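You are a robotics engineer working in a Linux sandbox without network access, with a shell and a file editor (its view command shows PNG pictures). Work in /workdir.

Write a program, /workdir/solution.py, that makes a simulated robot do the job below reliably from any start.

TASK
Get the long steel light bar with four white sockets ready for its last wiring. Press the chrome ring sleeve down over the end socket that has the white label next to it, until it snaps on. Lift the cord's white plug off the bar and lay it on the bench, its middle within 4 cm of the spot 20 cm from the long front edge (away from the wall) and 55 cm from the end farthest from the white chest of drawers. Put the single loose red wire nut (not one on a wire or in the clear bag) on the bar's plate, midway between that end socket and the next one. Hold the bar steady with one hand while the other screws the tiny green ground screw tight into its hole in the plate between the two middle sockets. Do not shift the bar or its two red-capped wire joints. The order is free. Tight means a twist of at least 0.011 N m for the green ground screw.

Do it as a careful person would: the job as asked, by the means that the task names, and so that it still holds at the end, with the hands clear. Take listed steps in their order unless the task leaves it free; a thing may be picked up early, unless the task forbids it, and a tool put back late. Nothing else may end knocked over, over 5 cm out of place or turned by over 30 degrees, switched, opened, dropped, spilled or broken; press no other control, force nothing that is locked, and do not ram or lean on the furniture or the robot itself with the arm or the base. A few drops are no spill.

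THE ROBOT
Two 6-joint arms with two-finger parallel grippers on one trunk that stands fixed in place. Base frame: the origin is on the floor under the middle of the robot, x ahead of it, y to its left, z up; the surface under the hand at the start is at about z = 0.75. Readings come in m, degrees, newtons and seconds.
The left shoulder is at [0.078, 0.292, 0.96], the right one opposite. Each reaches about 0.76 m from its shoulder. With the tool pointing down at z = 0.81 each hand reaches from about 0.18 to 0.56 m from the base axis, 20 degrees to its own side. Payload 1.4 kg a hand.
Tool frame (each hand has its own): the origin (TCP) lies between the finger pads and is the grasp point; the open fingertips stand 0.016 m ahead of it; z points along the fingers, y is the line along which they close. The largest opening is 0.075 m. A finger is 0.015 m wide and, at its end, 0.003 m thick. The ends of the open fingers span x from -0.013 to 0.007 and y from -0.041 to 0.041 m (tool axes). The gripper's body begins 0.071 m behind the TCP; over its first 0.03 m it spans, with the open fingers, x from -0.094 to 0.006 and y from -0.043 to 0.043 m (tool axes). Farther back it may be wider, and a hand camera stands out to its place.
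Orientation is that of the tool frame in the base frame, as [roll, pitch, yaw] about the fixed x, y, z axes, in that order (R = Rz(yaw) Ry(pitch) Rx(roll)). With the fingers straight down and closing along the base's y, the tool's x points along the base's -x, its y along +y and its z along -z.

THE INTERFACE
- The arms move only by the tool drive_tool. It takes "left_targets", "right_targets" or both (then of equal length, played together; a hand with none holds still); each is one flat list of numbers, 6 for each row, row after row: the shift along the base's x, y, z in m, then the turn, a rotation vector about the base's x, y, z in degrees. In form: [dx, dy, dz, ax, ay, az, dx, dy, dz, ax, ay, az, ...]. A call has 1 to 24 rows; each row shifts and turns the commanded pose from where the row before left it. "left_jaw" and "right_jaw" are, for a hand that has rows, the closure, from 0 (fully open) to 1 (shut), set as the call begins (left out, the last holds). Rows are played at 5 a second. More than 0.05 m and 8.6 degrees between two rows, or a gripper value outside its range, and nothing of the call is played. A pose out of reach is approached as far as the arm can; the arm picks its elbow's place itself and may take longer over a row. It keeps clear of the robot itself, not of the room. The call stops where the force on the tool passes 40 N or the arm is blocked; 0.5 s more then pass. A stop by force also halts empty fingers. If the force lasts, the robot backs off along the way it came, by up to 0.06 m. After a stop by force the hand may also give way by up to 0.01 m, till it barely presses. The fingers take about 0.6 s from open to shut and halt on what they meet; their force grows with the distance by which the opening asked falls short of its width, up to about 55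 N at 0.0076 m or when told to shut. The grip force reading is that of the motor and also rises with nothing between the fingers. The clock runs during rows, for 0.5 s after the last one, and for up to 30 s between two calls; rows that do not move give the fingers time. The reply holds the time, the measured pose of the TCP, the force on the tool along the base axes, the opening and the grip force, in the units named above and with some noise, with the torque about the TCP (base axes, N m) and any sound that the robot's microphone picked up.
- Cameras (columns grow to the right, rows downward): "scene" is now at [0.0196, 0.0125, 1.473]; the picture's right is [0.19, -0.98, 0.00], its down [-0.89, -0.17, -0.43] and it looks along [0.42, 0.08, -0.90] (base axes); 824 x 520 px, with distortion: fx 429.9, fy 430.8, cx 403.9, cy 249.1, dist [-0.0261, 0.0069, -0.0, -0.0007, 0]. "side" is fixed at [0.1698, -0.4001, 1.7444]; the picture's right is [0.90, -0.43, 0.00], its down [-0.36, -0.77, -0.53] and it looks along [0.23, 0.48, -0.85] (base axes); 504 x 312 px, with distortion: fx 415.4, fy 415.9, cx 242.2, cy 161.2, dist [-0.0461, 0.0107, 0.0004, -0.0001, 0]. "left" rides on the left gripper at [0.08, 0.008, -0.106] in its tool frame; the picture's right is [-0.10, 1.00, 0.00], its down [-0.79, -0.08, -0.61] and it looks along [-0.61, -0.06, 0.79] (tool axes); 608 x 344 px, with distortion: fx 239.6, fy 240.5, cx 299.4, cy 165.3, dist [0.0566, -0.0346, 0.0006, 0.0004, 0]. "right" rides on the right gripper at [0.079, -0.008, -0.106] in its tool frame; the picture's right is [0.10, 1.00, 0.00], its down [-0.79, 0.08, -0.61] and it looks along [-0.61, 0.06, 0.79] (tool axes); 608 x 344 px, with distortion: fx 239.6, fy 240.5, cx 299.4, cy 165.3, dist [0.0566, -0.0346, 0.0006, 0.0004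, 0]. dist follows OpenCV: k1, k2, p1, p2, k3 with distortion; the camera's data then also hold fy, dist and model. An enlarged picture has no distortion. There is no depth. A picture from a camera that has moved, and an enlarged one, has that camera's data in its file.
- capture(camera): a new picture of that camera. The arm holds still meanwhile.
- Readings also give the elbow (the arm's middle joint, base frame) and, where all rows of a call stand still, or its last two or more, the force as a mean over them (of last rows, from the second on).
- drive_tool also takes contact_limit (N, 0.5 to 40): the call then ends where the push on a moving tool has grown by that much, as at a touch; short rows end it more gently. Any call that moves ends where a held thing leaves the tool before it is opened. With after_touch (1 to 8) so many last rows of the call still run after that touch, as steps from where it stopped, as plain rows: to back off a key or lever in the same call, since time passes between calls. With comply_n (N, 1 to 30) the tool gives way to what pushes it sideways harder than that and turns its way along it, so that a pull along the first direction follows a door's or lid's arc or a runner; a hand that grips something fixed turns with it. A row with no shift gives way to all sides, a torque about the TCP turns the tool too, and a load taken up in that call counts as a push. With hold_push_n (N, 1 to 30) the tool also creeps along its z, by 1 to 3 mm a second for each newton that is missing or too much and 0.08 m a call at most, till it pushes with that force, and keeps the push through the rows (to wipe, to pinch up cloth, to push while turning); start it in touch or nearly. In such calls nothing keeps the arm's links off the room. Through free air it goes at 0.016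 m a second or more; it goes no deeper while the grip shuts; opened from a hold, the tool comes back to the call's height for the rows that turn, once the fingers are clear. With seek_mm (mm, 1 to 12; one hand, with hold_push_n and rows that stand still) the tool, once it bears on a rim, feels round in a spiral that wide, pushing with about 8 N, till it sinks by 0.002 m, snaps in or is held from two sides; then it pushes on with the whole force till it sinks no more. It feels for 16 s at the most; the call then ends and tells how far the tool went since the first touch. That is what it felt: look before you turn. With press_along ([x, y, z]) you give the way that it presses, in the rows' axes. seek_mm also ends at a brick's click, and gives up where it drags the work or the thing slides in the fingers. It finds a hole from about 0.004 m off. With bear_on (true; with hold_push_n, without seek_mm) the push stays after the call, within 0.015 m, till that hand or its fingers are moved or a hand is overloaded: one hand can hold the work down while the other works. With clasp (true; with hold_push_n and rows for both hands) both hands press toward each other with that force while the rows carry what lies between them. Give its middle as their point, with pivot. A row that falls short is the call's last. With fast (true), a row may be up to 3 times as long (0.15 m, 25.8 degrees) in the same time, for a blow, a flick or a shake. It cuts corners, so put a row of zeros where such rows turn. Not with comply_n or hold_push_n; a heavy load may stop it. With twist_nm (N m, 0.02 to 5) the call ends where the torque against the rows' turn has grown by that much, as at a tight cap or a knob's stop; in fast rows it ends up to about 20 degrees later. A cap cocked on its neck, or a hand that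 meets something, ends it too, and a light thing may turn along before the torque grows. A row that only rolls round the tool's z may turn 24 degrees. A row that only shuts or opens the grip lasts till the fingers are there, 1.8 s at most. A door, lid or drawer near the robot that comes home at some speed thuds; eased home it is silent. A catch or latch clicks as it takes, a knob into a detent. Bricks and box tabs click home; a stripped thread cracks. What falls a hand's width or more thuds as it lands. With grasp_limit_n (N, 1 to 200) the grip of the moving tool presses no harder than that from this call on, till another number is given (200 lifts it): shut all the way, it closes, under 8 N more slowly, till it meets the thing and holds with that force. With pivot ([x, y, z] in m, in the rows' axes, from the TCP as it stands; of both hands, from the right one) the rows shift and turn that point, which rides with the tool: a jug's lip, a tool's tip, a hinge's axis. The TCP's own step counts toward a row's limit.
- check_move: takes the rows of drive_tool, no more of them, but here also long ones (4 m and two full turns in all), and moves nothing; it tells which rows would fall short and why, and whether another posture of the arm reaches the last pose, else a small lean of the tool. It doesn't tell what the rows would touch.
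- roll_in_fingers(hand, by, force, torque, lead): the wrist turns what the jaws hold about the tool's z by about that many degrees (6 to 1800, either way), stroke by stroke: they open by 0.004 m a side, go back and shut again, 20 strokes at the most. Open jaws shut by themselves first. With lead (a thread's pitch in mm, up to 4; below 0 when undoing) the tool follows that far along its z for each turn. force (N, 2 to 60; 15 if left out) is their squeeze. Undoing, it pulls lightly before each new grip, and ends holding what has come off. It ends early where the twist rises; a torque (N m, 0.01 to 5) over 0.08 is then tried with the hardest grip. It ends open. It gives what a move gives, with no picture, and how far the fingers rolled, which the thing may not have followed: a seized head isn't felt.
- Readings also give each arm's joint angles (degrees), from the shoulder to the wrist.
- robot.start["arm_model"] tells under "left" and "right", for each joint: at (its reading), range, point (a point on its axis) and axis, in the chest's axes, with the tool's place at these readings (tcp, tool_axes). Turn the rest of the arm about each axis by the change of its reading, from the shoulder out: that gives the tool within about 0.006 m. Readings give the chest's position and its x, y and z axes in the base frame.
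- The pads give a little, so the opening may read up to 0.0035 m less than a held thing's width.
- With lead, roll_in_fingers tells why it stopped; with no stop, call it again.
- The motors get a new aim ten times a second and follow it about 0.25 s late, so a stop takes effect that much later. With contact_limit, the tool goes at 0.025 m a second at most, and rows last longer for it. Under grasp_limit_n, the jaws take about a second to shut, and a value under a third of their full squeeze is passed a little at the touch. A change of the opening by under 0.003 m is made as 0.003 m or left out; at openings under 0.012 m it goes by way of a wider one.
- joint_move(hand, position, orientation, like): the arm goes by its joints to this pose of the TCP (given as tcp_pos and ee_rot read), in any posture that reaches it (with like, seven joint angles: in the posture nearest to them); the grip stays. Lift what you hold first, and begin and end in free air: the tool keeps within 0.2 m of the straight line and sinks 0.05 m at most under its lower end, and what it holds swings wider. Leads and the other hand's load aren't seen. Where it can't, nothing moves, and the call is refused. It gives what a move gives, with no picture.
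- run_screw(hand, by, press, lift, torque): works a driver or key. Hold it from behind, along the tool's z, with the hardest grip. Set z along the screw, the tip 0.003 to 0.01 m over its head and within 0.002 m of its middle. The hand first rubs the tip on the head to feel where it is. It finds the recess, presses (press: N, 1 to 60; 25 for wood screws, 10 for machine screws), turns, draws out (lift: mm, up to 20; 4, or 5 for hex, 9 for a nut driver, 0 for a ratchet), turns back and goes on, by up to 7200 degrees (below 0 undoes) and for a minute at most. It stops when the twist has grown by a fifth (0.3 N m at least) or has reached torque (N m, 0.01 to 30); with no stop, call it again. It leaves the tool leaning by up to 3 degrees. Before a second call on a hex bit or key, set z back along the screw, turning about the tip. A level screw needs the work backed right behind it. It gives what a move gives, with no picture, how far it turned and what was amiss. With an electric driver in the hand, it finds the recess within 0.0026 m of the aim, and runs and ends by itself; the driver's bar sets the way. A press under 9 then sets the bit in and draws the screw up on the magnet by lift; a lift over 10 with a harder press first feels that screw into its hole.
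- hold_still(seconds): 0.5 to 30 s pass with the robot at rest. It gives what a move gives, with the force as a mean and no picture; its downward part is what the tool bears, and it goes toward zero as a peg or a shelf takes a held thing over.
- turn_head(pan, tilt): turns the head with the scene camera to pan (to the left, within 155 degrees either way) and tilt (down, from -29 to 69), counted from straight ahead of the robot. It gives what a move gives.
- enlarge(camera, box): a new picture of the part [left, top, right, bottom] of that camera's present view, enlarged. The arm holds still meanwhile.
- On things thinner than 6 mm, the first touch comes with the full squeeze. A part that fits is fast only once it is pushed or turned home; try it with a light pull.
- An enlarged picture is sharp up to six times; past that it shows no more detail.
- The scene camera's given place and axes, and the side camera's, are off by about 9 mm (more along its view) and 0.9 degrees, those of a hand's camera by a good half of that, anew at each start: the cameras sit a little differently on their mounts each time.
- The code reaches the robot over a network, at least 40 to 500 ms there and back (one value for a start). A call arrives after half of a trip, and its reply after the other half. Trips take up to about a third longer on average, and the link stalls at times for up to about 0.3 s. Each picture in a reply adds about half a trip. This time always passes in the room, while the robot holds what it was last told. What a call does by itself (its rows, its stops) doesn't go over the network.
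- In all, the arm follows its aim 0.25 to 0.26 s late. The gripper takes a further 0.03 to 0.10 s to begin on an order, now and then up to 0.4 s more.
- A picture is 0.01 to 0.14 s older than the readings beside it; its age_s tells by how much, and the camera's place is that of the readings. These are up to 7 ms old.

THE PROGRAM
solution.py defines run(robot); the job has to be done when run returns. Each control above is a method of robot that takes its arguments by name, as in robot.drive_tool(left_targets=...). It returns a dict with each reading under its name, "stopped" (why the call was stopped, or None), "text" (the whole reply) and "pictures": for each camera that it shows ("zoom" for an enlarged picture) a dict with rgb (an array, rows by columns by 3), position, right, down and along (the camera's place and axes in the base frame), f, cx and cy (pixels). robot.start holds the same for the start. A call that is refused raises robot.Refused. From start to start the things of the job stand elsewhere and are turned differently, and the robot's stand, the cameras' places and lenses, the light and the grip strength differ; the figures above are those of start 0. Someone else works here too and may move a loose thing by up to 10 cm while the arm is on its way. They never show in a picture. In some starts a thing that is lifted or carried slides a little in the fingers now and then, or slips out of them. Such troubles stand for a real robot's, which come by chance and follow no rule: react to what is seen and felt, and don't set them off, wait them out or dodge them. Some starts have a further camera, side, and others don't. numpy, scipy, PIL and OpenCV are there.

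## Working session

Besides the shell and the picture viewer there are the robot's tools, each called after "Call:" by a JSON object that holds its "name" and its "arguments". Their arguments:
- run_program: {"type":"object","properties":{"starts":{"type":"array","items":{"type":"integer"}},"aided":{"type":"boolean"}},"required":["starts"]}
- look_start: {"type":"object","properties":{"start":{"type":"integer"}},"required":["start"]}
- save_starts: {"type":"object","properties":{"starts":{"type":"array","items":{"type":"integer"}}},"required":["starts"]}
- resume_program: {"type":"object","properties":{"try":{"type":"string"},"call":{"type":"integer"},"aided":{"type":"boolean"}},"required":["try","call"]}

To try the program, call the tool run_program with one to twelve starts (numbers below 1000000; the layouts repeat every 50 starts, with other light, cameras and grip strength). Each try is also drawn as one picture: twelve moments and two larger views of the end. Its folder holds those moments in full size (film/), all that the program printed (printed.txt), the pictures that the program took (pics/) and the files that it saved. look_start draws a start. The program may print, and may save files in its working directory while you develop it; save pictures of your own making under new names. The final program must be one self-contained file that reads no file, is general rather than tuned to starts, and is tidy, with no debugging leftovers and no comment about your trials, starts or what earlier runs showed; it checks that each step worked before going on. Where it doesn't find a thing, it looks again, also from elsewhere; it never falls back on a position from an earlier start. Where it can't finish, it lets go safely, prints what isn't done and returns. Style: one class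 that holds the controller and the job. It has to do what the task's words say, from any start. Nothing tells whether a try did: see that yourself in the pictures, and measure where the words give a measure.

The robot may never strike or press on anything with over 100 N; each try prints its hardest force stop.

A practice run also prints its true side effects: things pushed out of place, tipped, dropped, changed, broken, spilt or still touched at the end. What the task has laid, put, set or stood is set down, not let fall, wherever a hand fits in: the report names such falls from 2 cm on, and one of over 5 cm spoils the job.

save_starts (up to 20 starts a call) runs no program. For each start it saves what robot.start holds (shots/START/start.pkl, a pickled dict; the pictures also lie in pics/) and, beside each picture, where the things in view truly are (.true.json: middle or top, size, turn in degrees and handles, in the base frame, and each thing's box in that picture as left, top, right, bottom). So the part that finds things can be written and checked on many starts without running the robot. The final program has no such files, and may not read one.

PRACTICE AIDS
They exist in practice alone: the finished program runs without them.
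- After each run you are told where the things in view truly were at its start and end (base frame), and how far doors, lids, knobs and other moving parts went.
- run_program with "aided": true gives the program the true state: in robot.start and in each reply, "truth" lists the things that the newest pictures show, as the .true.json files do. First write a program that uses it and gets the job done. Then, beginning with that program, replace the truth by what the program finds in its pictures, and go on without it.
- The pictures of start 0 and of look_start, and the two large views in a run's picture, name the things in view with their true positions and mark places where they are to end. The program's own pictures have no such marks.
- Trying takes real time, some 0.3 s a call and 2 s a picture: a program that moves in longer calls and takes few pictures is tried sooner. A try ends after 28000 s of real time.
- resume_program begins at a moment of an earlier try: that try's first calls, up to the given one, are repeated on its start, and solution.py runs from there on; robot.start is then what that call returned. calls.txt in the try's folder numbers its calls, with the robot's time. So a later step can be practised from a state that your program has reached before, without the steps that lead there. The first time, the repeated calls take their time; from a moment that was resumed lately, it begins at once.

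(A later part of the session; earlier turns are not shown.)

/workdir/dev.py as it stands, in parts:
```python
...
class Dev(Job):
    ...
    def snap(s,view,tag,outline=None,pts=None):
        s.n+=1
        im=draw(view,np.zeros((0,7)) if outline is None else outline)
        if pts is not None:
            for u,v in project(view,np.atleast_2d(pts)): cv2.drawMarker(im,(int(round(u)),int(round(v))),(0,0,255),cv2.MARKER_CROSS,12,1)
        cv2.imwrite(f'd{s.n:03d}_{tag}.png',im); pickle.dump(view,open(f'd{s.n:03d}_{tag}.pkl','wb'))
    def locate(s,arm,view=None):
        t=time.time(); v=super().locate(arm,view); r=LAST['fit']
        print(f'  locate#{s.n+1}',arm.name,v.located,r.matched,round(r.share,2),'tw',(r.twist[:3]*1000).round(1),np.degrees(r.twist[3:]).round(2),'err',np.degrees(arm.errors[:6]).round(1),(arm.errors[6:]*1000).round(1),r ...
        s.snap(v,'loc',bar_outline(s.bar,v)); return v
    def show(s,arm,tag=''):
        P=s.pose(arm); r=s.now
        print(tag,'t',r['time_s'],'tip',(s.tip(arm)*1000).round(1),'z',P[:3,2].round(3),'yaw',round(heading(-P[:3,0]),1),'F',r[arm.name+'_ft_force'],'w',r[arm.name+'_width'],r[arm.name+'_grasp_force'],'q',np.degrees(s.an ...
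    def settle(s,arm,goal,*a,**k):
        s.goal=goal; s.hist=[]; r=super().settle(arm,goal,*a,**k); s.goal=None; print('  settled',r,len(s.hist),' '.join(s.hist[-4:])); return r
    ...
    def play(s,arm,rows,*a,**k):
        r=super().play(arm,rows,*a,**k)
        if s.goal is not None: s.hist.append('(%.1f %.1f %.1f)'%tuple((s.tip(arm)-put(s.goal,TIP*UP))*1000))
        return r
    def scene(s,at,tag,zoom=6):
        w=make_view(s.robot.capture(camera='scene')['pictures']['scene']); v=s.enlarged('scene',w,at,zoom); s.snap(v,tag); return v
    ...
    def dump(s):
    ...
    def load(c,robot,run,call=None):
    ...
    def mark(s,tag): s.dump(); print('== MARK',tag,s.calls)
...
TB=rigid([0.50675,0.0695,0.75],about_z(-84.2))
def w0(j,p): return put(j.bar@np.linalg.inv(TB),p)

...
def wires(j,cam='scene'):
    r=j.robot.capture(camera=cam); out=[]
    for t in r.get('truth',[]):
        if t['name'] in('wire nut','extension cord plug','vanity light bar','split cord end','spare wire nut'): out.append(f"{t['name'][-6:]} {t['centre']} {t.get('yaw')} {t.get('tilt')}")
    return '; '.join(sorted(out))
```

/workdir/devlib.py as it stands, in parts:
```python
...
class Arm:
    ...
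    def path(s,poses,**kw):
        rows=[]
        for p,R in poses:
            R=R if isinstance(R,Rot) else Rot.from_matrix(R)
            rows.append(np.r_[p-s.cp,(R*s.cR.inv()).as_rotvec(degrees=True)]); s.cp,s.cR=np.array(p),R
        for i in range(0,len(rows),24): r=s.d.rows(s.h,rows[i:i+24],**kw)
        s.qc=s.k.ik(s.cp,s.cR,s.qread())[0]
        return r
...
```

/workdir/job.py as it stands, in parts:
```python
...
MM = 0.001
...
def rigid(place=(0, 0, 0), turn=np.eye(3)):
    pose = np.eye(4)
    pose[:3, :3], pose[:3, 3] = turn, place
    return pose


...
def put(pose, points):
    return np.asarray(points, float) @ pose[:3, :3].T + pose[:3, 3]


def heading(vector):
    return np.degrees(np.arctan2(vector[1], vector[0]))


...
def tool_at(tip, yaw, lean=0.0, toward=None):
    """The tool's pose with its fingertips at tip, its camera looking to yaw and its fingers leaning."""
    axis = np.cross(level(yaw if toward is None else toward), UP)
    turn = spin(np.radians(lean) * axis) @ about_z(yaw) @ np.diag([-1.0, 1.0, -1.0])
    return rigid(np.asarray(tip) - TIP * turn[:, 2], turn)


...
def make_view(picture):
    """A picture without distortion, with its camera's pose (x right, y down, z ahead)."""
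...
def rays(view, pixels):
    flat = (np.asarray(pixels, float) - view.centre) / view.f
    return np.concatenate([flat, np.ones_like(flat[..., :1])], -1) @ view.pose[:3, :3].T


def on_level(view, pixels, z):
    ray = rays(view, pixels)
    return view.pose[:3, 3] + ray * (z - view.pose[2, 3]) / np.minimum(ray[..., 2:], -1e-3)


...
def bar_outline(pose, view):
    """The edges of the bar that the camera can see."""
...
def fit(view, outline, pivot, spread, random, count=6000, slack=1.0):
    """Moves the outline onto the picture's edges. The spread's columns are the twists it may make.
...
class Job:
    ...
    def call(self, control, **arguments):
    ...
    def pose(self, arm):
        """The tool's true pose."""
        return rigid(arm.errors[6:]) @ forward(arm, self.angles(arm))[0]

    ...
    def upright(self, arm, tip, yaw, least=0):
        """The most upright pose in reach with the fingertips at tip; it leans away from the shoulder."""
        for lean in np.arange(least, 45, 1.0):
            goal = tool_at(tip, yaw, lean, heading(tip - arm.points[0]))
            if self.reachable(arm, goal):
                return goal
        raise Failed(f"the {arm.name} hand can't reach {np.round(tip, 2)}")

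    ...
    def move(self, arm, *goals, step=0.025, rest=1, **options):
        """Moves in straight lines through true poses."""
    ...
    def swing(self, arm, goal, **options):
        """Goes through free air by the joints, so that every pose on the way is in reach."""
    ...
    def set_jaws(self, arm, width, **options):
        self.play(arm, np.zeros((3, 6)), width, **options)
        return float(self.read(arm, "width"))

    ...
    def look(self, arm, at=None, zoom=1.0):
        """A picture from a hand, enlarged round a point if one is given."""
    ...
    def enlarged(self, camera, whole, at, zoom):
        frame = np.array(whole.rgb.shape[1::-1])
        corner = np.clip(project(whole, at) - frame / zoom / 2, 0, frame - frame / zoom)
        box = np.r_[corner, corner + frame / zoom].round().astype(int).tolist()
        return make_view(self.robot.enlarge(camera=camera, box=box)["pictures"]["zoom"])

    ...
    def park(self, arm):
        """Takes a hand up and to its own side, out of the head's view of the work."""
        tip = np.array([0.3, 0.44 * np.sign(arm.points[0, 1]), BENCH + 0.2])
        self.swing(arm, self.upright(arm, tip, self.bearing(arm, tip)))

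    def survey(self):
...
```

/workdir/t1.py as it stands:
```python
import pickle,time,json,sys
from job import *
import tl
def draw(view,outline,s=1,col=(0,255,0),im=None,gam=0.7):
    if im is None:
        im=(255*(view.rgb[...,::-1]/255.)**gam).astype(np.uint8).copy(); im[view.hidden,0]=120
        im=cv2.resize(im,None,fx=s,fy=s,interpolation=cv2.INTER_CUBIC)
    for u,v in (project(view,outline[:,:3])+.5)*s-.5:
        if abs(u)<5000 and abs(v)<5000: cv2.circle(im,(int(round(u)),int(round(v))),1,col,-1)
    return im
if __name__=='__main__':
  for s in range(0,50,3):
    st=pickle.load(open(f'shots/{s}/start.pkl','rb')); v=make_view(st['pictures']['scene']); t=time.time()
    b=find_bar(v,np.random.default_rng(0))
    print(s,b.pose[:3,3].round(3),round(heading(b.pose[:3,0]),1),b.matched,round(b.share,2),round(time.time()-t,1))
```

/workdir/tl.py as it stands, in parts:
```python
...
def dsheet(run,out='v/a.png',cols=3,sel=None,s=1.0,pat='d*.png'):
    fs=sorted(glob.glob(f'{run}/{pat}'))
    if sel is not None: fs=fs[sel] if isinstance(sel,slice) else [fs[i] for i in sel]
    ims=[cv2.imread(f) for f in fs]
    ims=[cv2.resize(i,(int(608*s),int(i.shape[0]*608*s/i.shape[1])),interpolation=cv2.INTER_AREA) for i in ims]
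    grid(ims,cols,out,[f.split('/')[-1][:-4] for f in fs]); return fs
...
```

View /workdir/v/a.png

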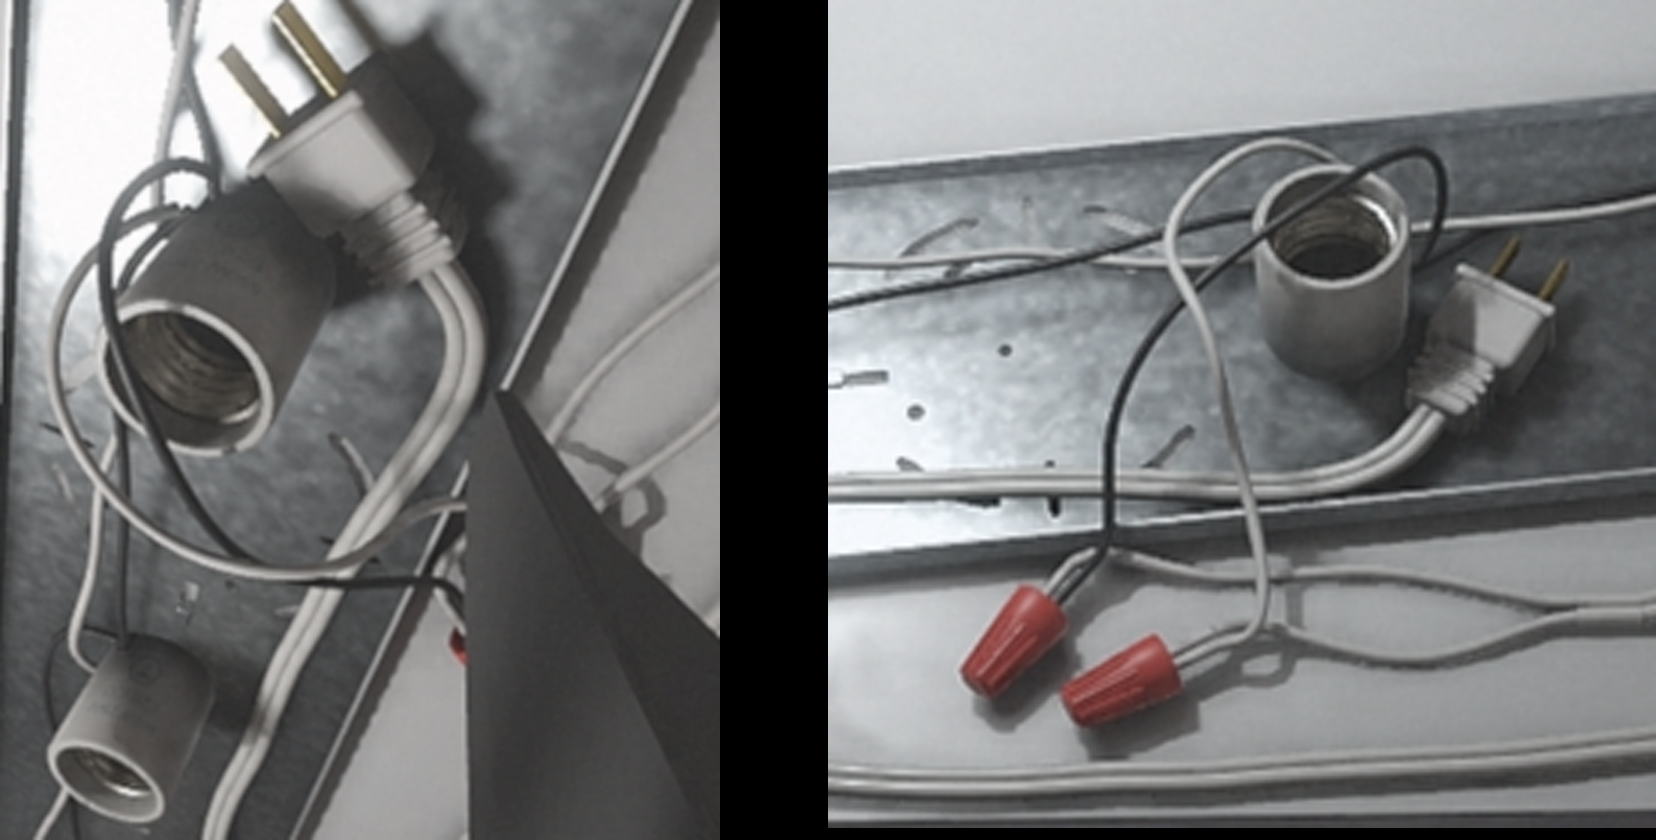

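```bash
cd /workdir; cat > t8.py <<'E'
import pickle
from job import *
np.set_printoptions(precision=1,suppress=True)
a=pickle.load(open('runs/031_start0/d013_leads.pkl','rb')); b=pickle.load(open('runs/031_start0/d014_scene.pkl','rb'))
from dev import Dev
j=Dev.load(Record(start={}),31,33)
# align the scene view to the bar
r=fit(b,bar_outline(j.bar,b),j.bar[:3,3],np.diag([10,10,15,15,15,15])*MM,j.random,20000); print(r.matched,r.share)
b.pose=np.linalg.inv(r.motion)@b.pose
r=fit(a,bar_outline(j.bar,a),j.bar[:3,3],np.diag([2,2,2,5,5,5])*MM,j.random,20000); print(r.matched,r.share)
a.pose=np.linalg.inv(r.motion)@a.pose
def dens(P,n=40):
    P=np.array(P,float); return np.vstack([p+(q-p)*np.linspace(0,1,n)[:,None] for p,q in zip(P,P[1:])])
A=lambda P:(np.array(P)+.5)/3-.5+[180,20]; B=lambda P:(np.array(P)-[828,0]+.5)/3.6-.5+[290,110]
for name,pa,pb in (('black',[(215,190),(190,165),(140,180),(105,240),(110,320),(145,420),(200,520),(250,565),(330,582),(430,582),(450,600),(465,625)],[(1430,255),(1443,190),(1425,150),(1380,160),(1290,210),(1200,280),(1140,360),(1112,440),(1110,485),(1108,530),(1100,555)]),
 ('white',[(185,210),(110,235),(60,310),(55,400),(100,490),(180,550),(280,575),(350,560),(420,520),(465,505)],[(1335,160),(1280,143),(1210,175),(1172,235),(1200,310),(1215,365),(1230,420),(1243,470),(1255,520),(1262,600)]),
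 ('cord',[(430,265),(460,340),(440,420),(390,490),(320,590),(270,690),(215,830)],[(1430,420),(1390,465),(1330,487),(1200,487),(1100,485),(1000,485),(850,487)])):
    ra=rays(a,dens(A(pa))); print(name)
    for p in B(pb):
        rb=rays(b,p); n=np.cross(ra,rb); d=b.pose[:3,3]-a.pose[:3,3]; gap=np.abs(n@d)/np.linalg.norm(n,axis=1); k=gap.argmin()
        t=np.linalg.lstsq(np.c_[ra[k],-rb],d,rcond=None)[0]; X=a.pose[:3,3]+t[0]*ra[k]
        print('  ',put(np.linalg.inv(j.bar),X)*1000,round(gap[k]*1000,1))
# whole cord in the scene picture, on z=6mm
for p in [(440,241),(400,244),(300,247),(250,250),(200,251),(160,254),(130,266),(120,285),(130,310),(160,323),(220,328),(330,329),(450,325),(560,314),(700,309),(800,302)]:
    X=on_level(b,np.array(p),.756); print(p,put(np.linalg.inv(j.bar),X)*1000)
E
python3 t8.py
```

```text
468 0.785234899328859
225 0.5921052631578947
black
   [ 88.9675 -39.5335  81.7075] 0.1
   [ 92.9687 -28.4108  88.6157] 0.0
   [92.2609 -5.7464 72.4358] 0.0
   [84.8107 12.2589 46.1356] 0.0
   [66.0992 31.5206  4.167 ] 0.0
   [ 42.3897 -13.6671  44.0479] 0.0
   [ 28.3889  50.732  -80.3766] 0.0
   [ 19.8878 -38.7213  22.8588] 0.1
   [ 18.434  -46.5683  17.1908] 0.1
   [ 17.0704 -54.6199  11.4851] 0.0
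   [ 14.8695 -63.1512  15.4857] 0.0
white
   [72.9715 -6.2864 72.6407] 0.0
   [63.0703 15.2085 51.8914] 0.0
   [47.2466 13.8888 44.4379] 0.0
   [ 38.7234  44.4069 -19.1314] 0.0
   [ 41.5244 -23.342   46.9037] 0.1
   [ 43.5623 -34.2348  41.2318] 0.0
   [ 45.6888 -42.3947  31.5724] 0.0
   [ 47.5206 -49.4787  22.1112] 0.1
   [ 46.6226 -53.8124  16.0334] 4.8
   [ 39.1242 -54.4049   8.2821] 19.8
cord
   [ 89.9635 -31.2098   8.2946] 1.4
   [ 78.4363 -40.8917  10.009 ] 3.5
   [ 67.1358 -41.1847  -1.7207] 0.0
   [ 38.1777 -40.7589   3.143 ] 0.0
   [ 16.1646 -37.2787   2.6362] 0.0
   [ -6.0067 -33.8928   1.7122] 0.2
   [-38.9705 -31.2105   2.2074] 0.2
(440, 241) [ 75.7625 -43.3755   6.    ]
(400, 244) [ 43.7783 -42.3838   6.    ]
(300, 247) [-35.4735 -35.7166   6.    ]
(250, 250) [-75.0227 -33.7976   6.    ]
(200, 251) [-114.428   -30.0126    6.    ]
(160, 254) [-145.8769  -29.0509    6.    ]
(130, 266) [-169.0897  -37.4029    6.    ]
(120, 285) [-176.2367  -53.8661    6.    ]
(130, 310) [-167.7753  -77.111     6.    ]
(160, 323) [-144.718   -91.1939    6.    ]
(220, 328) [ -99.3944 -100.9417    6.    ]
(330, 329) [ -16.4838 -111.7495    6.    ]
(450, 325) [  74.4229 -119.2146    6.    ]
(560, 314) [ 159.2539 -119.844     6.    ]
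(700, 309) [ 266.8423 -128.3711    6.    ]
(800, 302) [ 344.9706 -131.5689    6.    ]
```

```bash
cd /workdir
cat > solution.py <<'E'
import sys
sys.path.insert(0,'/workdir')
from dev import *
def run(robot):
    j=Dev.load(robot,31,33); L=j.left; R=j.right
    hb=heading(j.bar[:3,0])
    B=lambda u,v,z: put(j.bar,np.array([u,v,z])*MM)
    def st(tag): 
        print(tag,[(t['name'][-4:],(put(np.linalg.inv(TB),t['centre'])*1000).round().tolist(),t.get('yaw'),t.get('tilt')) for t in j.robot.capture(camera='left')['truth'] if t['name'] in('wire nut','extension cord plug','vanity light bar')])
    j.swing(L,tool_at(B(-38,-35,70),hb),width=.02); j.locate(L)
    j.move(L,tool_at(B(-38,-35,30),hb),step=.008); j.locate(L)
    j.settle(L,tool_at(B(-38,-35,15),hb),1.2*MM,3*MM); j.locate(L)
    j.settle(L,tool_at(B(-38,-35,3),hb),1.5*MM,1.5*MM); j.snap(j.look(L,B(-30,-35,3),2),'cord')
    j.play(L,np.zeros((6,6)),0,grasp_limit_n=20); j.show(L); j.mark('gripped')
    for u,v,z in ((-42,-37,14),(-65,-39,16),(-95,-39,16),(-125,-38,16),(-155,-38,16),(-185,-38,16)):
        j.move(L,tool_at(B(u,v,z),hb),step=.006); j.show(L); st(u); j.snap(j.look(L,B(u+110,-30,10),1.6),'pull')
    j.mark('pulled')
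    j.scene(w0(j,[.42,.12,.75]),'scene',2.2)
E
```

```text
(no output)
```

Call:
{"name": "resume_program", "arguments": {"try": "runs/031_start0", "call": 33, "aided": true}}

```text
start 0: the program ran to its end; ended at 109 s after 32 calls; force stops 0; side effects: extension cord is still touched; cord plug was dragged, not carried; picture: runs/034_start0/film.png
truly, at the start (base frame, m): fourth lampholder middle [0.529, -0.147, 0.767], turned to 0.0 degrees (shut -2.0, open 2.0); extension cord plug middle [0.506, -0.038, 0.76], turned -121.0 degrees; bench top top [0.46, -0.11, 0.75], turned -90.0 degrees; spare wire nut middle [0.312, -0.083, 0.762], turned -38.0 degrees; light bar last gap top [0.514, -0.076, 0.752], turned -84.0 degrees; vanity light bar middle [0.507, 0.069, 0.76], turned -84.0 degrees; wire nut middle [0.428, 0.068, 0.757], turned -127.0 degrees; black wire splice middle [0.437, 0.062, 0.757], turned -127.0 degrees; wire nut middle [0.418, 0.044, 0.757], turned -152.0 degrees; white wire splice middle [0.423, 0.035, 0.757], turned -152.0 degrees; second lampholder middle [0.499, 0.142, 0.767], turned to 0.0 degrees (shut -2.0, open 2.0); white lead middle [0.494, 0.016, 0.78]; black lead middle [0.501, 0.012, 0.784]; live cord tail middle [0.447, 0.001, 0.753]; plug-in lampholder middle [0.49, -0.645, 0.803], turned -90.0 degrees; neutral cord tail middle [0.431, -0.015, 0.753]
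truly, at the end (base frame, m): fourth lampholder middle [0.529, -0.147, 0.767], turned to 0.0 degrees (shut -2.0, open 2.0); extension cord plug middle [0.483, 0.101, 0.76], turned -129.0 degrees; bench top top [0.46, -0.11, 0.75], turned -90.0 degrees; spare wire nut middle [0.312, -0.083, 0.762], turned -38.0 degrees; light bar last gap top [0.514, -0.076, 0.752], turned -84.0 degrees; vanity light bar middle [0.507, 0.069, 0.76], turned -84.0 degrees; first lampholder middle [0.485, 0.286, 0.767], turned to 0.0 degrees (shut -2.0, open 2.0); second lampholder middle [0.499, 0.142, 0.767], turned to 0.0 degrees (shut -2.0, open 2.0); green ground screw middle [0.57, 0.22, 0.753], turned -90.0 degrees; globe bulb middle [0.509, 0.391, 0.791], turned 88.0 degrees; bulb blister pack middle [0.509, 0.421, 0.771], turned -2.0 degrees; wire nut middle [0.428, 0.068, 0.757], turned -127.0 degrees; blister pack lid middle [0.509, 0.421, 0.812], turned -2.0 degrees; black wire splice middle [0.437, 0.062, 0.757], turned -127.0 degrees; globe bulb middle [0.473, 0.451, 0.791], turned -92.0 degrees; wire nut middle [0.418, 0.044, 0.757], turned -152.0 degrees
truly, parts that move: fourth lampholder turns from -2 (shut) to 2 (open) degrees: 0 at the start, 0 to 0 on the way, 0 at the end; second lampholder turns from -2 (shut) to 2 (open) degrees: 0 at the start, 0 to 0 on the way, 0 at the end; first lampholder turns from -2 (shut) to 2 (open) degrees: 0 at the start, 0 to 0 on the way, 0 at the end; test button slides from 0 (shut) to 3 (open) mm: -0 at the start, -0 to -0 on the way, -0 at the end; third lampholder turns from -2 (shut) to 2 (open) degrees: 0 at the start, 0 to 0 on the way, -0 at the end
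[-1.5  1.5 -1.7] [ 0.1   0.52 -0.13] err [-1.3 -0.2 -0.1 -1.1  0.5 -3. ] [ 1.9  2.2 -2. ] 1.5
  locate#16 left True 147 0.71 tw [-0.3 -0.6 -0.2] [-0.04  0.09  0.08] err [-1.3 -0.2 -0.1 -1.2  0.6 -3.1] [ 1.9  2.8 -1.8] 1.5
  settled True 2 (0.5 -0.3 9.8) (0.5 -0.5 2.6)
  locate#17 left True 115 0.63 tw [-0.1 -0.9 -0.2] [0.12 0.01 0.15] err [-1.4 -0.2  0.  -1.4  0.5 -3.4] [ 1.3  3.  -0.8] 1.6
  settled True 3 (-0.6 0.8 6.2) (-0.3 0.1 2.8) (-0.0 0.2 0.7)
 t 90.7 tip [481.1 116.8 753.2] z [ 0.006 -0.006 -1.   ] yaw -83.6 F [-1.8, 1.6, 2.0] w 0.0044 24.0 q [ 28.  58.  66.  55.  90. -55.] None
== MARK gripped 45
 t 92.1 tip [478.1 118.9 754.1] z [-0.005  0.001 -1.   ] yaw -83.5 F [4.4, -3.1, -1.6] w 0.0044 24.0 q [ 28.  58.  66.  56.  90. -55.] None
-42 [('plug', [106.0, -12.0, 10.0], -123.0, 90), (' bar', [1.0, 0.0, 10.0], -84.0, 0), (' nut', [-6.0, -78.0, 7.0], -127.0, 90), (' nut', [16.0, -91.0, 7.0], -152.0, 90)]
 t 95.0 tip [469.9 142.4 765.1] z [-0.017  0.008 -1.   ] yaw -82.8 F [4.3, -3.0, -2.0] w 0.0044 23.4 q [ 26.  54.  72.  55.  90. -57.] None
-65 [('plug', [89.0, -24.0, 10.0], -134.0, 90), (' bar', [1.0, 0.0, 10.0], -84.0, 0), (' nut', [-6.0, -78.0, 7.0], -127.0, 90), (' nut', [16.0, -91.0, 7.0], -152.0, 90)]
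 t 98.1 tip [469.4 171.7 766.1] z [ 0.004 -0.007 -1.   ] yaw -83.0 F [4.9, -3.8, -1.2] w 0.0044 24.3 q [ 23.  49.  80.  50.  90. -60.] None
-95 [('plug', [63.0, -32.0, 10.0], -146.0, 90), (' bar', [1.0, 0.0, 10.0], -84.0, 0), (' nut', [-6.0, -78.0, 7.0], -127.0, 90), (' nut', [16.0, -91.0, 7.0], -152.0, 90)]
 t 101.5 tip [465.2 203.2 766. ] z [-0.002 -0.003 -1.   ] yaw -83.6 F [-2.2, 0.6, -0.3] w 0.0044 24.1 q [ 19.  46.  86.  48.  90. -64.] None
-125 [('plug', [25.0, -19.0, 10.0], -128.0, 90), (' bar', [1.0, 0.0, 10.0], -84.0, 0), (' nut', [-6.0, -78.0, 7.0], -127.0, 90), (' nut', [16.0, -91.0, 7.0], -152.0, 90)]
 t 104.4 tip [461.9 232.3 765.7] z [-0.007  0.001 -1.   ] yaw -83.1 F [4.0, -1.5, -0.8] w 0.0044 23.8 q [ 16.  44.  89.  47.  90. -67.] None
-155 [('plug', [-4.0, -20.0, 10.0], -128.0, 90), (' bar', [1.0, 0.0, 10.0], -84.0, 0), (' nut', [-6.0, -78.0, 7.0], -127.0, 90), (' nut', [16.0, -91.0, 7.0], -152.0, 90)]
 t 107.2 tip [460.1 263.  765.3] z [-0.003 -0.003 -1.   ] yaw -83.0 F [4.0, -2.0, -2.1] w 0.0044 23.5 q [ 12.  43.  93.  45.  90. -71.] None
-185 [('plug', [-34.0, -20.0, 10.0], -129.0, 90), (' bar', [1.0, 0.0, 10.0], -84.0, 0), (' nut', [-6.0, -78.0, 7.0], -127.0, 90), (' nut', [16.0, -91.0, 7.0], -152.0, 90)]
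== MARK pulled 63
```

```bash
cd /workdir; python3 -c "
import tl
print(tl.dsheet('runs/034_start0',cols=3,sel=slice(3,None),s=.9))"
```

```text
['runs/034_start0/d018_cord.png', 'runs/034_start0/d019_pull.png', 'runs/034_start0/d020_pull.png', 'runs/034_start0/d021_pull.png', 'runs/034_start0/d022_pull.png', 'runs/034_start0/d023_pull.png', 'runs/034_start0/d024_pull.png', 'runs/034_start0/d025_scene.png']
```

View /workdir/v/a.png

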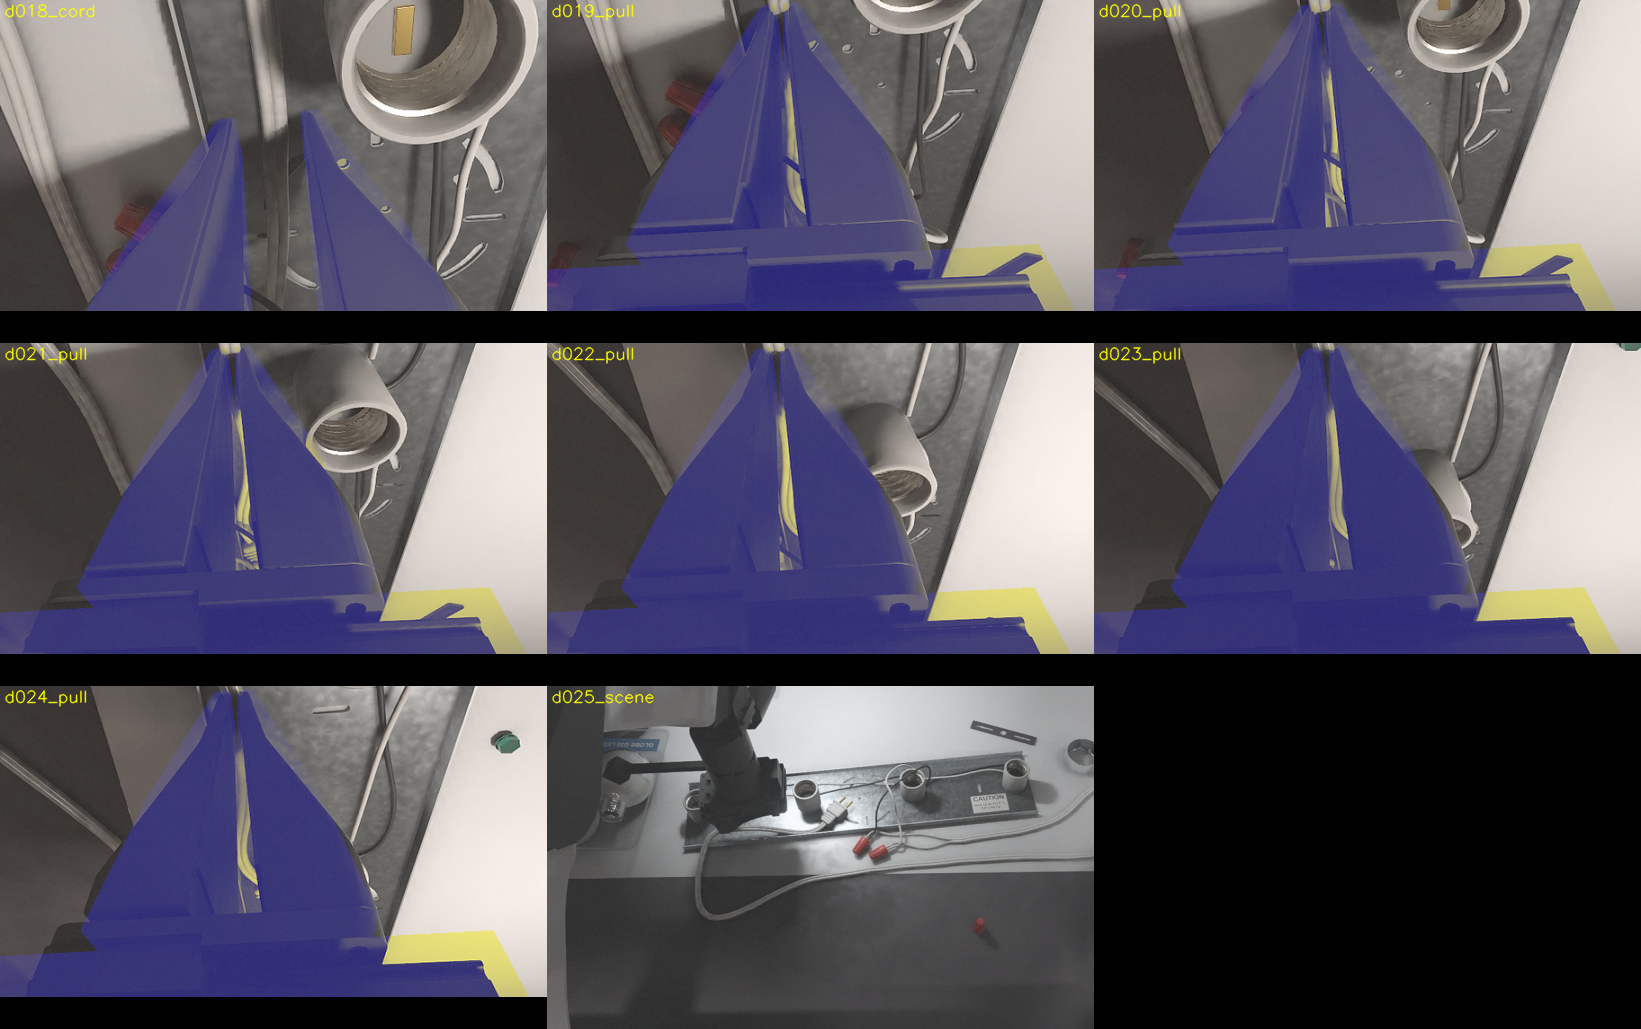

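```bash
cd /workdir
cat > solution.py <<'E'
import sys
sys.path.insert(0,'/workdir')
from dev import *
def run(robot):
    j=Dev.load(robot,34,63); L=j.left; R=j.right
    hb=heading(j.bar[:3,0])
    B=lambda u,v,z: put(j.bar,np.array([u,v,z])*MM)
    def st(tag): 
        T=j.robot.capture(camera='scene')['truth']
        print(tag,[(t['name'][-4:],t['centre'],t.get('yaw'),t.get('tilt')) for t in T if t['name'] in('wire nut','extension cord plug')])
    j.move(L,tool_at(B(-185,-38,6),hb),step=.006); j.set_jaws(L,.02); j.move(L,tool_at(B(-185,-38,80),hb),step=.012); st('rel')
    t=[t for t in j.robot.capture(camera='scene')['truth'] if t['name']=='extension cord plug'][0]
    p=w0(j,t['centre']); p[2]=.7555; yaw=t['yaw']+90
    G=tool_at(p,yaw,8,yaw+90); up=-G[:3,2]
    j.swing(L,rigid(.07*up)@G,width=.031); j.locate(L)
    j.move(L,rigid(.025*up)@G,step=.008); j.locate(L)
    j.settle(L,rigid(.015*up)@G,1.2*MM,3*MM)
    j.settle(L,G,1.5*MM,2*MM); j.snap(j.look(L,p,2),'plug')
    j.play(L,np.zeros((6,6)),0,grasp_limit_n=20); j.show(L)
    j.move(L,rigid(.05*up)@G,step=.008); j.show(L); j.mark('lifted')
    for q,y in (([.43,.11,.81],-55),([.37,.14,.80],-75),([.315,.19,.785],-90),([.315,.19,.7545],-90)):
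        j.move(L,j.upright(L,w0(j,q),y),step=.012); j.scene(w0(j,[.42,.15,.75]),'scene',2.2)
    j.set_jaws(L,.04); j.move(L,rigid([0,0,.08])@j.pose(L),step=.012); j.park(L); st('end'); j.scene(w0(j,[.42,.15,.75]),'scene',2.2)
E
```

```text
(no output)
```

Call:
{"name": "resume_program", "arguments": {"try": "runs/034_start0", "call": 63, "aided": true}}

```text
start 0: the program ran to its end; ended at 163 s after 37 calls; force stops 0; side effects: none; picture: runs/035_start0/film.png
truly, at the start (base frame, m): fourth lampholder middle [0.529, -0.147, 0.767], turned to 0.0 degrees (shut -2.0, open 2.0); extension cord plug middle [0.506, -0.038, 0.76], turned -121.0 degrees; bench top top [0.46, -0.11, 0.75], turned -90.0 degrees; spare wire nut middle [0.312, -0.083, 0.762], turned -38.0 degrees; light bar last gap top [0.514, -0.076, 0.752], turned -84.0 degrees; vanity light bar middle [0.507, 0.069, 0.76], turned -84.0 degrees; wire nut middle [0.428, 0.068, 0.757], turned -127.0 degrees; black wire splice middle [0.437, 0.062, 0.757], turned -127.0 degrees; wire nut middle [0.418, 0.044, 0.757], turned -152.0 degrees; white wire splice middle [0.423, 0.035, 0.757], turned -152.0 degrees; second lampholder middle [0.499, 0.142, 0.767], turned to 0.0 degrees (shut -2.0, open 2.0); white lead middle [0.494, 0.016, 0.78]; black lead middle [0.501, 0.012, 0.784]; live cord tail middle [0.447, 0.001, 0.753]; plug-in lampholder middle [0.49, -0.645, 0.803], turned -90.0 degrees; neutral cord tail middle [0.431, -0.015, 0.753]
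truly, at the end (base frame, m): fourth lampholder middle [0.529, -0.147, 0.767], turned to 0.0 degrees (shut -2.0, open 2.0); extension cord plug middle [0.312, 0.188, 0.758], turned 158.0 degrees; bench top top [0.46, -0.11, 0.75], turned -90.0 degrees; spare wire nut middle [0.312, -0.083, 0.762], turned -38.0 degrees; light bar last gap top [0.514, -0.076, 0.752], turned -84.0 degrees; vanity light bar middle [0.507, 0.069, 0.76], turned -84.0 degrees; globe bulb middle [0.473, 0.451, 0.791], turned -92.0 degrees; blister pack lid middle [0.509, 0.421, 0.812], turned -2.0 degrees; globe bulb middle [0.509, 0.391, 0.791], turned 88.0 degrees; bulb blister pack middle [0.509, 0.421, 0.771], turned -2.0 degrees; first lampholder middle [0.485, 0.286, 0.767], turned to 0.0 degrees (shut -2.0, open 2.0); plug-in lampholder middle [0.49, -0.645, 0.803], turned -90.0 degrees; outlet tester middle [0.578, -0.441, 0.763], turned -107.0 degrees; test button middle [0.5, -0.684, 0.792], slid to -0.0 (shut 0.0, open 0.003); battery cap middle [0.574, -0.527, 0.759], turned 99.0 degrees; desk lamp arm middle [0.658, 0.374, 1.119], turned to -0.0 degrees (shut 0.0, open 40.0)
truly, parts that move: fourth lampholder turns from -2 (shut) to 2 (open) degrees: 0 at the start, 0 to 0 on the way, 0 at the end; second lampholder turns from -2 (shut) to 2 (open) degrees: 0 at the start, 0 to 0 on the way, 0 at the end; first lampholder turns from -2 (shut) to 2 (open) degrees: 0 at the start, 0 to 0 on the way, 0 at the end; test button slides from 0 (shut) to 3 (open) mm: -0 at the start, -0 to -0 on the way, -0 at the end; third lampholder turns from -2 (shut) to 2 (open) degrees: 0 at the start, 0 to 0 on the way, -0 at the end; desk lamp arm turns from 0 (shut) to 40 (open) degrees: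 -0 at the start, -0 to -0 on the way, -0 at the end
rel [('plug', [0.483, 0.101, 0.76], -128.0, 90), (' nut', [0.428, 0.068, 0.757], -127.0, 90), (' nut', [0.418, 0.044, 0.757], -152.0, 90)]
  locate#25 left True 183 0.74 tw [-0.6  1.2  0.9] [-0.02  0.02 -0.23] err [-1.3 -0.2  0.3 -1.7  0.5 -3.1] [ 2.2  2.3 -0.1] 1.4
  locate#26 left True 153 0.65 tw [ 0.1  1.1 -0.6] [-0.09 -0.14  0.1 ] err [-1.3 -0.2  0.3 -1.4  0.5 -3.1] [ 3.   1.3 -0.4] 1.5
  settled True 3 (-3.6 -2.8 1.7) (-2.5 -0.3 1.4) (-1.0 -0.0 0.0)
  settled True 4 (-1.1 -1.1 7.0) (-0.4 -1.1 2.8) (0.7 -0.6 2.5) (1.1 0.3 0.9)
 t 138.8 tip [497.7 114.2 755.5] z [ 0.089  0.118 -0.989] yaw -38.2 F [-5.6, 2.3, 1.5] w 0.0236 16.6 q [ 27.  67.  49.  62.  98. -11.] None
 t 141.2 tip [488.4 113.  790.7] z [ 0.056  0.126 -0.99 ] yaw -38.0 F [-5.8, 3.5, -1.8] w 0.0232 16.2 q [ 28.  65.  45.  70.  98. -10.] None
== MARK lifted 82
end [('plug', [0.312, 0.188, 0.758], 158.0, 86)]
```

```bash
cd /workdir
python3 -c "
import tl
print(tl.dsheet('runs/035_start0',cols=3,sel=slice(2,None),s=.9))"
```

```text
['runs/035_start0/d027_plug.png', 'runs/035_start0/d028_scene.png', 'runs/035_start0/d029_scene.png', 'runs/035_start0/d030_scene.png', 'runs/035_start0/d031_scene.png', 'runs/035_start0/d032_scene.png']
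```

View /workdir/v/a.png

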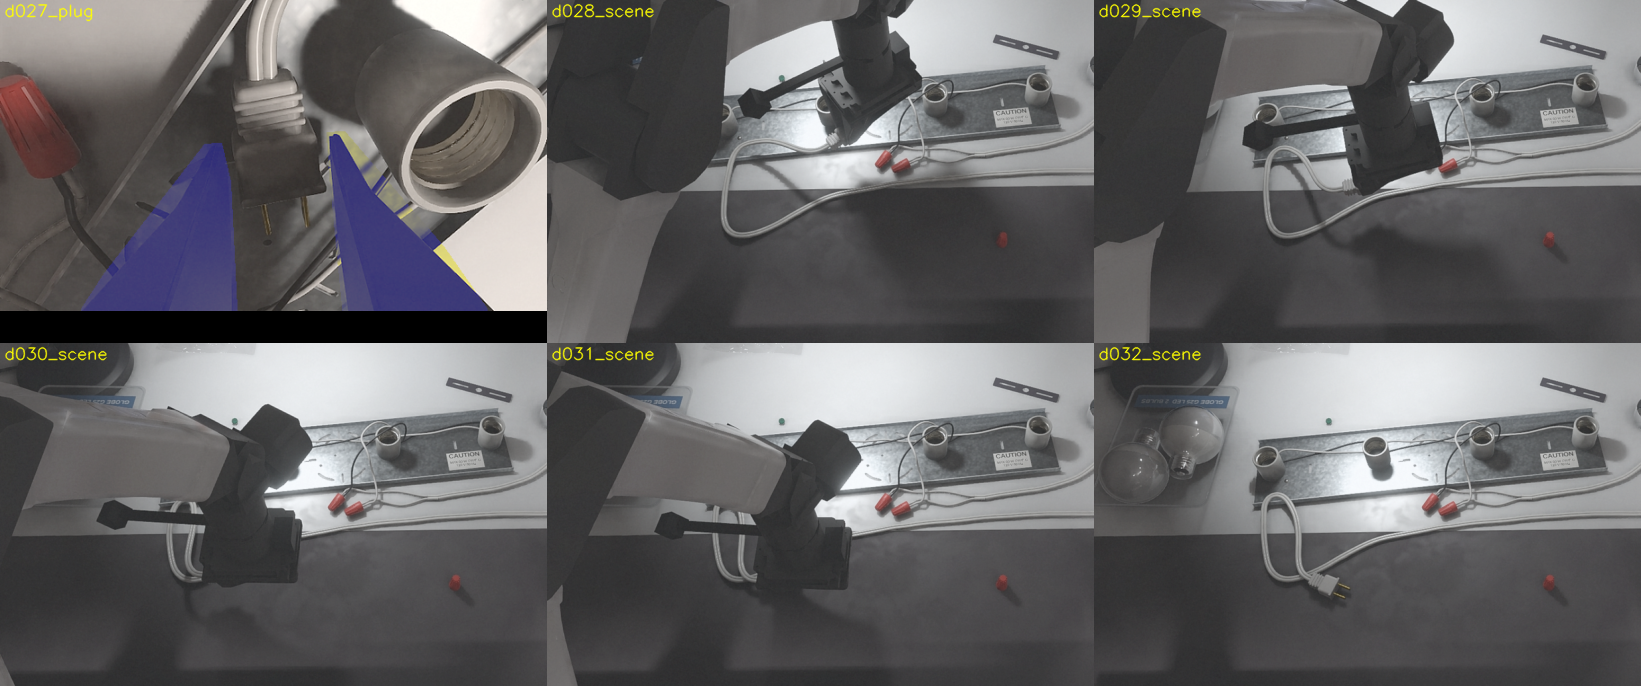

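```bash
cd /workdir; cat > solution.py <<'E'
import sys
sys.path.insert(0,'/workdir')
from dev import *
def run(robot):
    j=Job(robot); out={}
    j.survey(); out['bar']=j.bar; out['overview']=j.overview
    for pan,tilt in ((0,58),(0,69),(50,50),(80,60),(-60,55)):
        j.call('turn_head',pan=pan,tilt=tilt); r=robot.capture(camera='scene'); out[pan,tilt]=make_view(r['pictures']['scene'])
        if (pan,tilt)==(0,58):
            out['truth']=r.get('truth')
            out['wide']=j.enlarged('scene',out[pan,tilt],j.bar[:3,3]*[1,1,1]+[0,-.05,0],1.4)
    pickle.dump(out,open('data.pkl','wb'))
E
```

```text
(no output)
```

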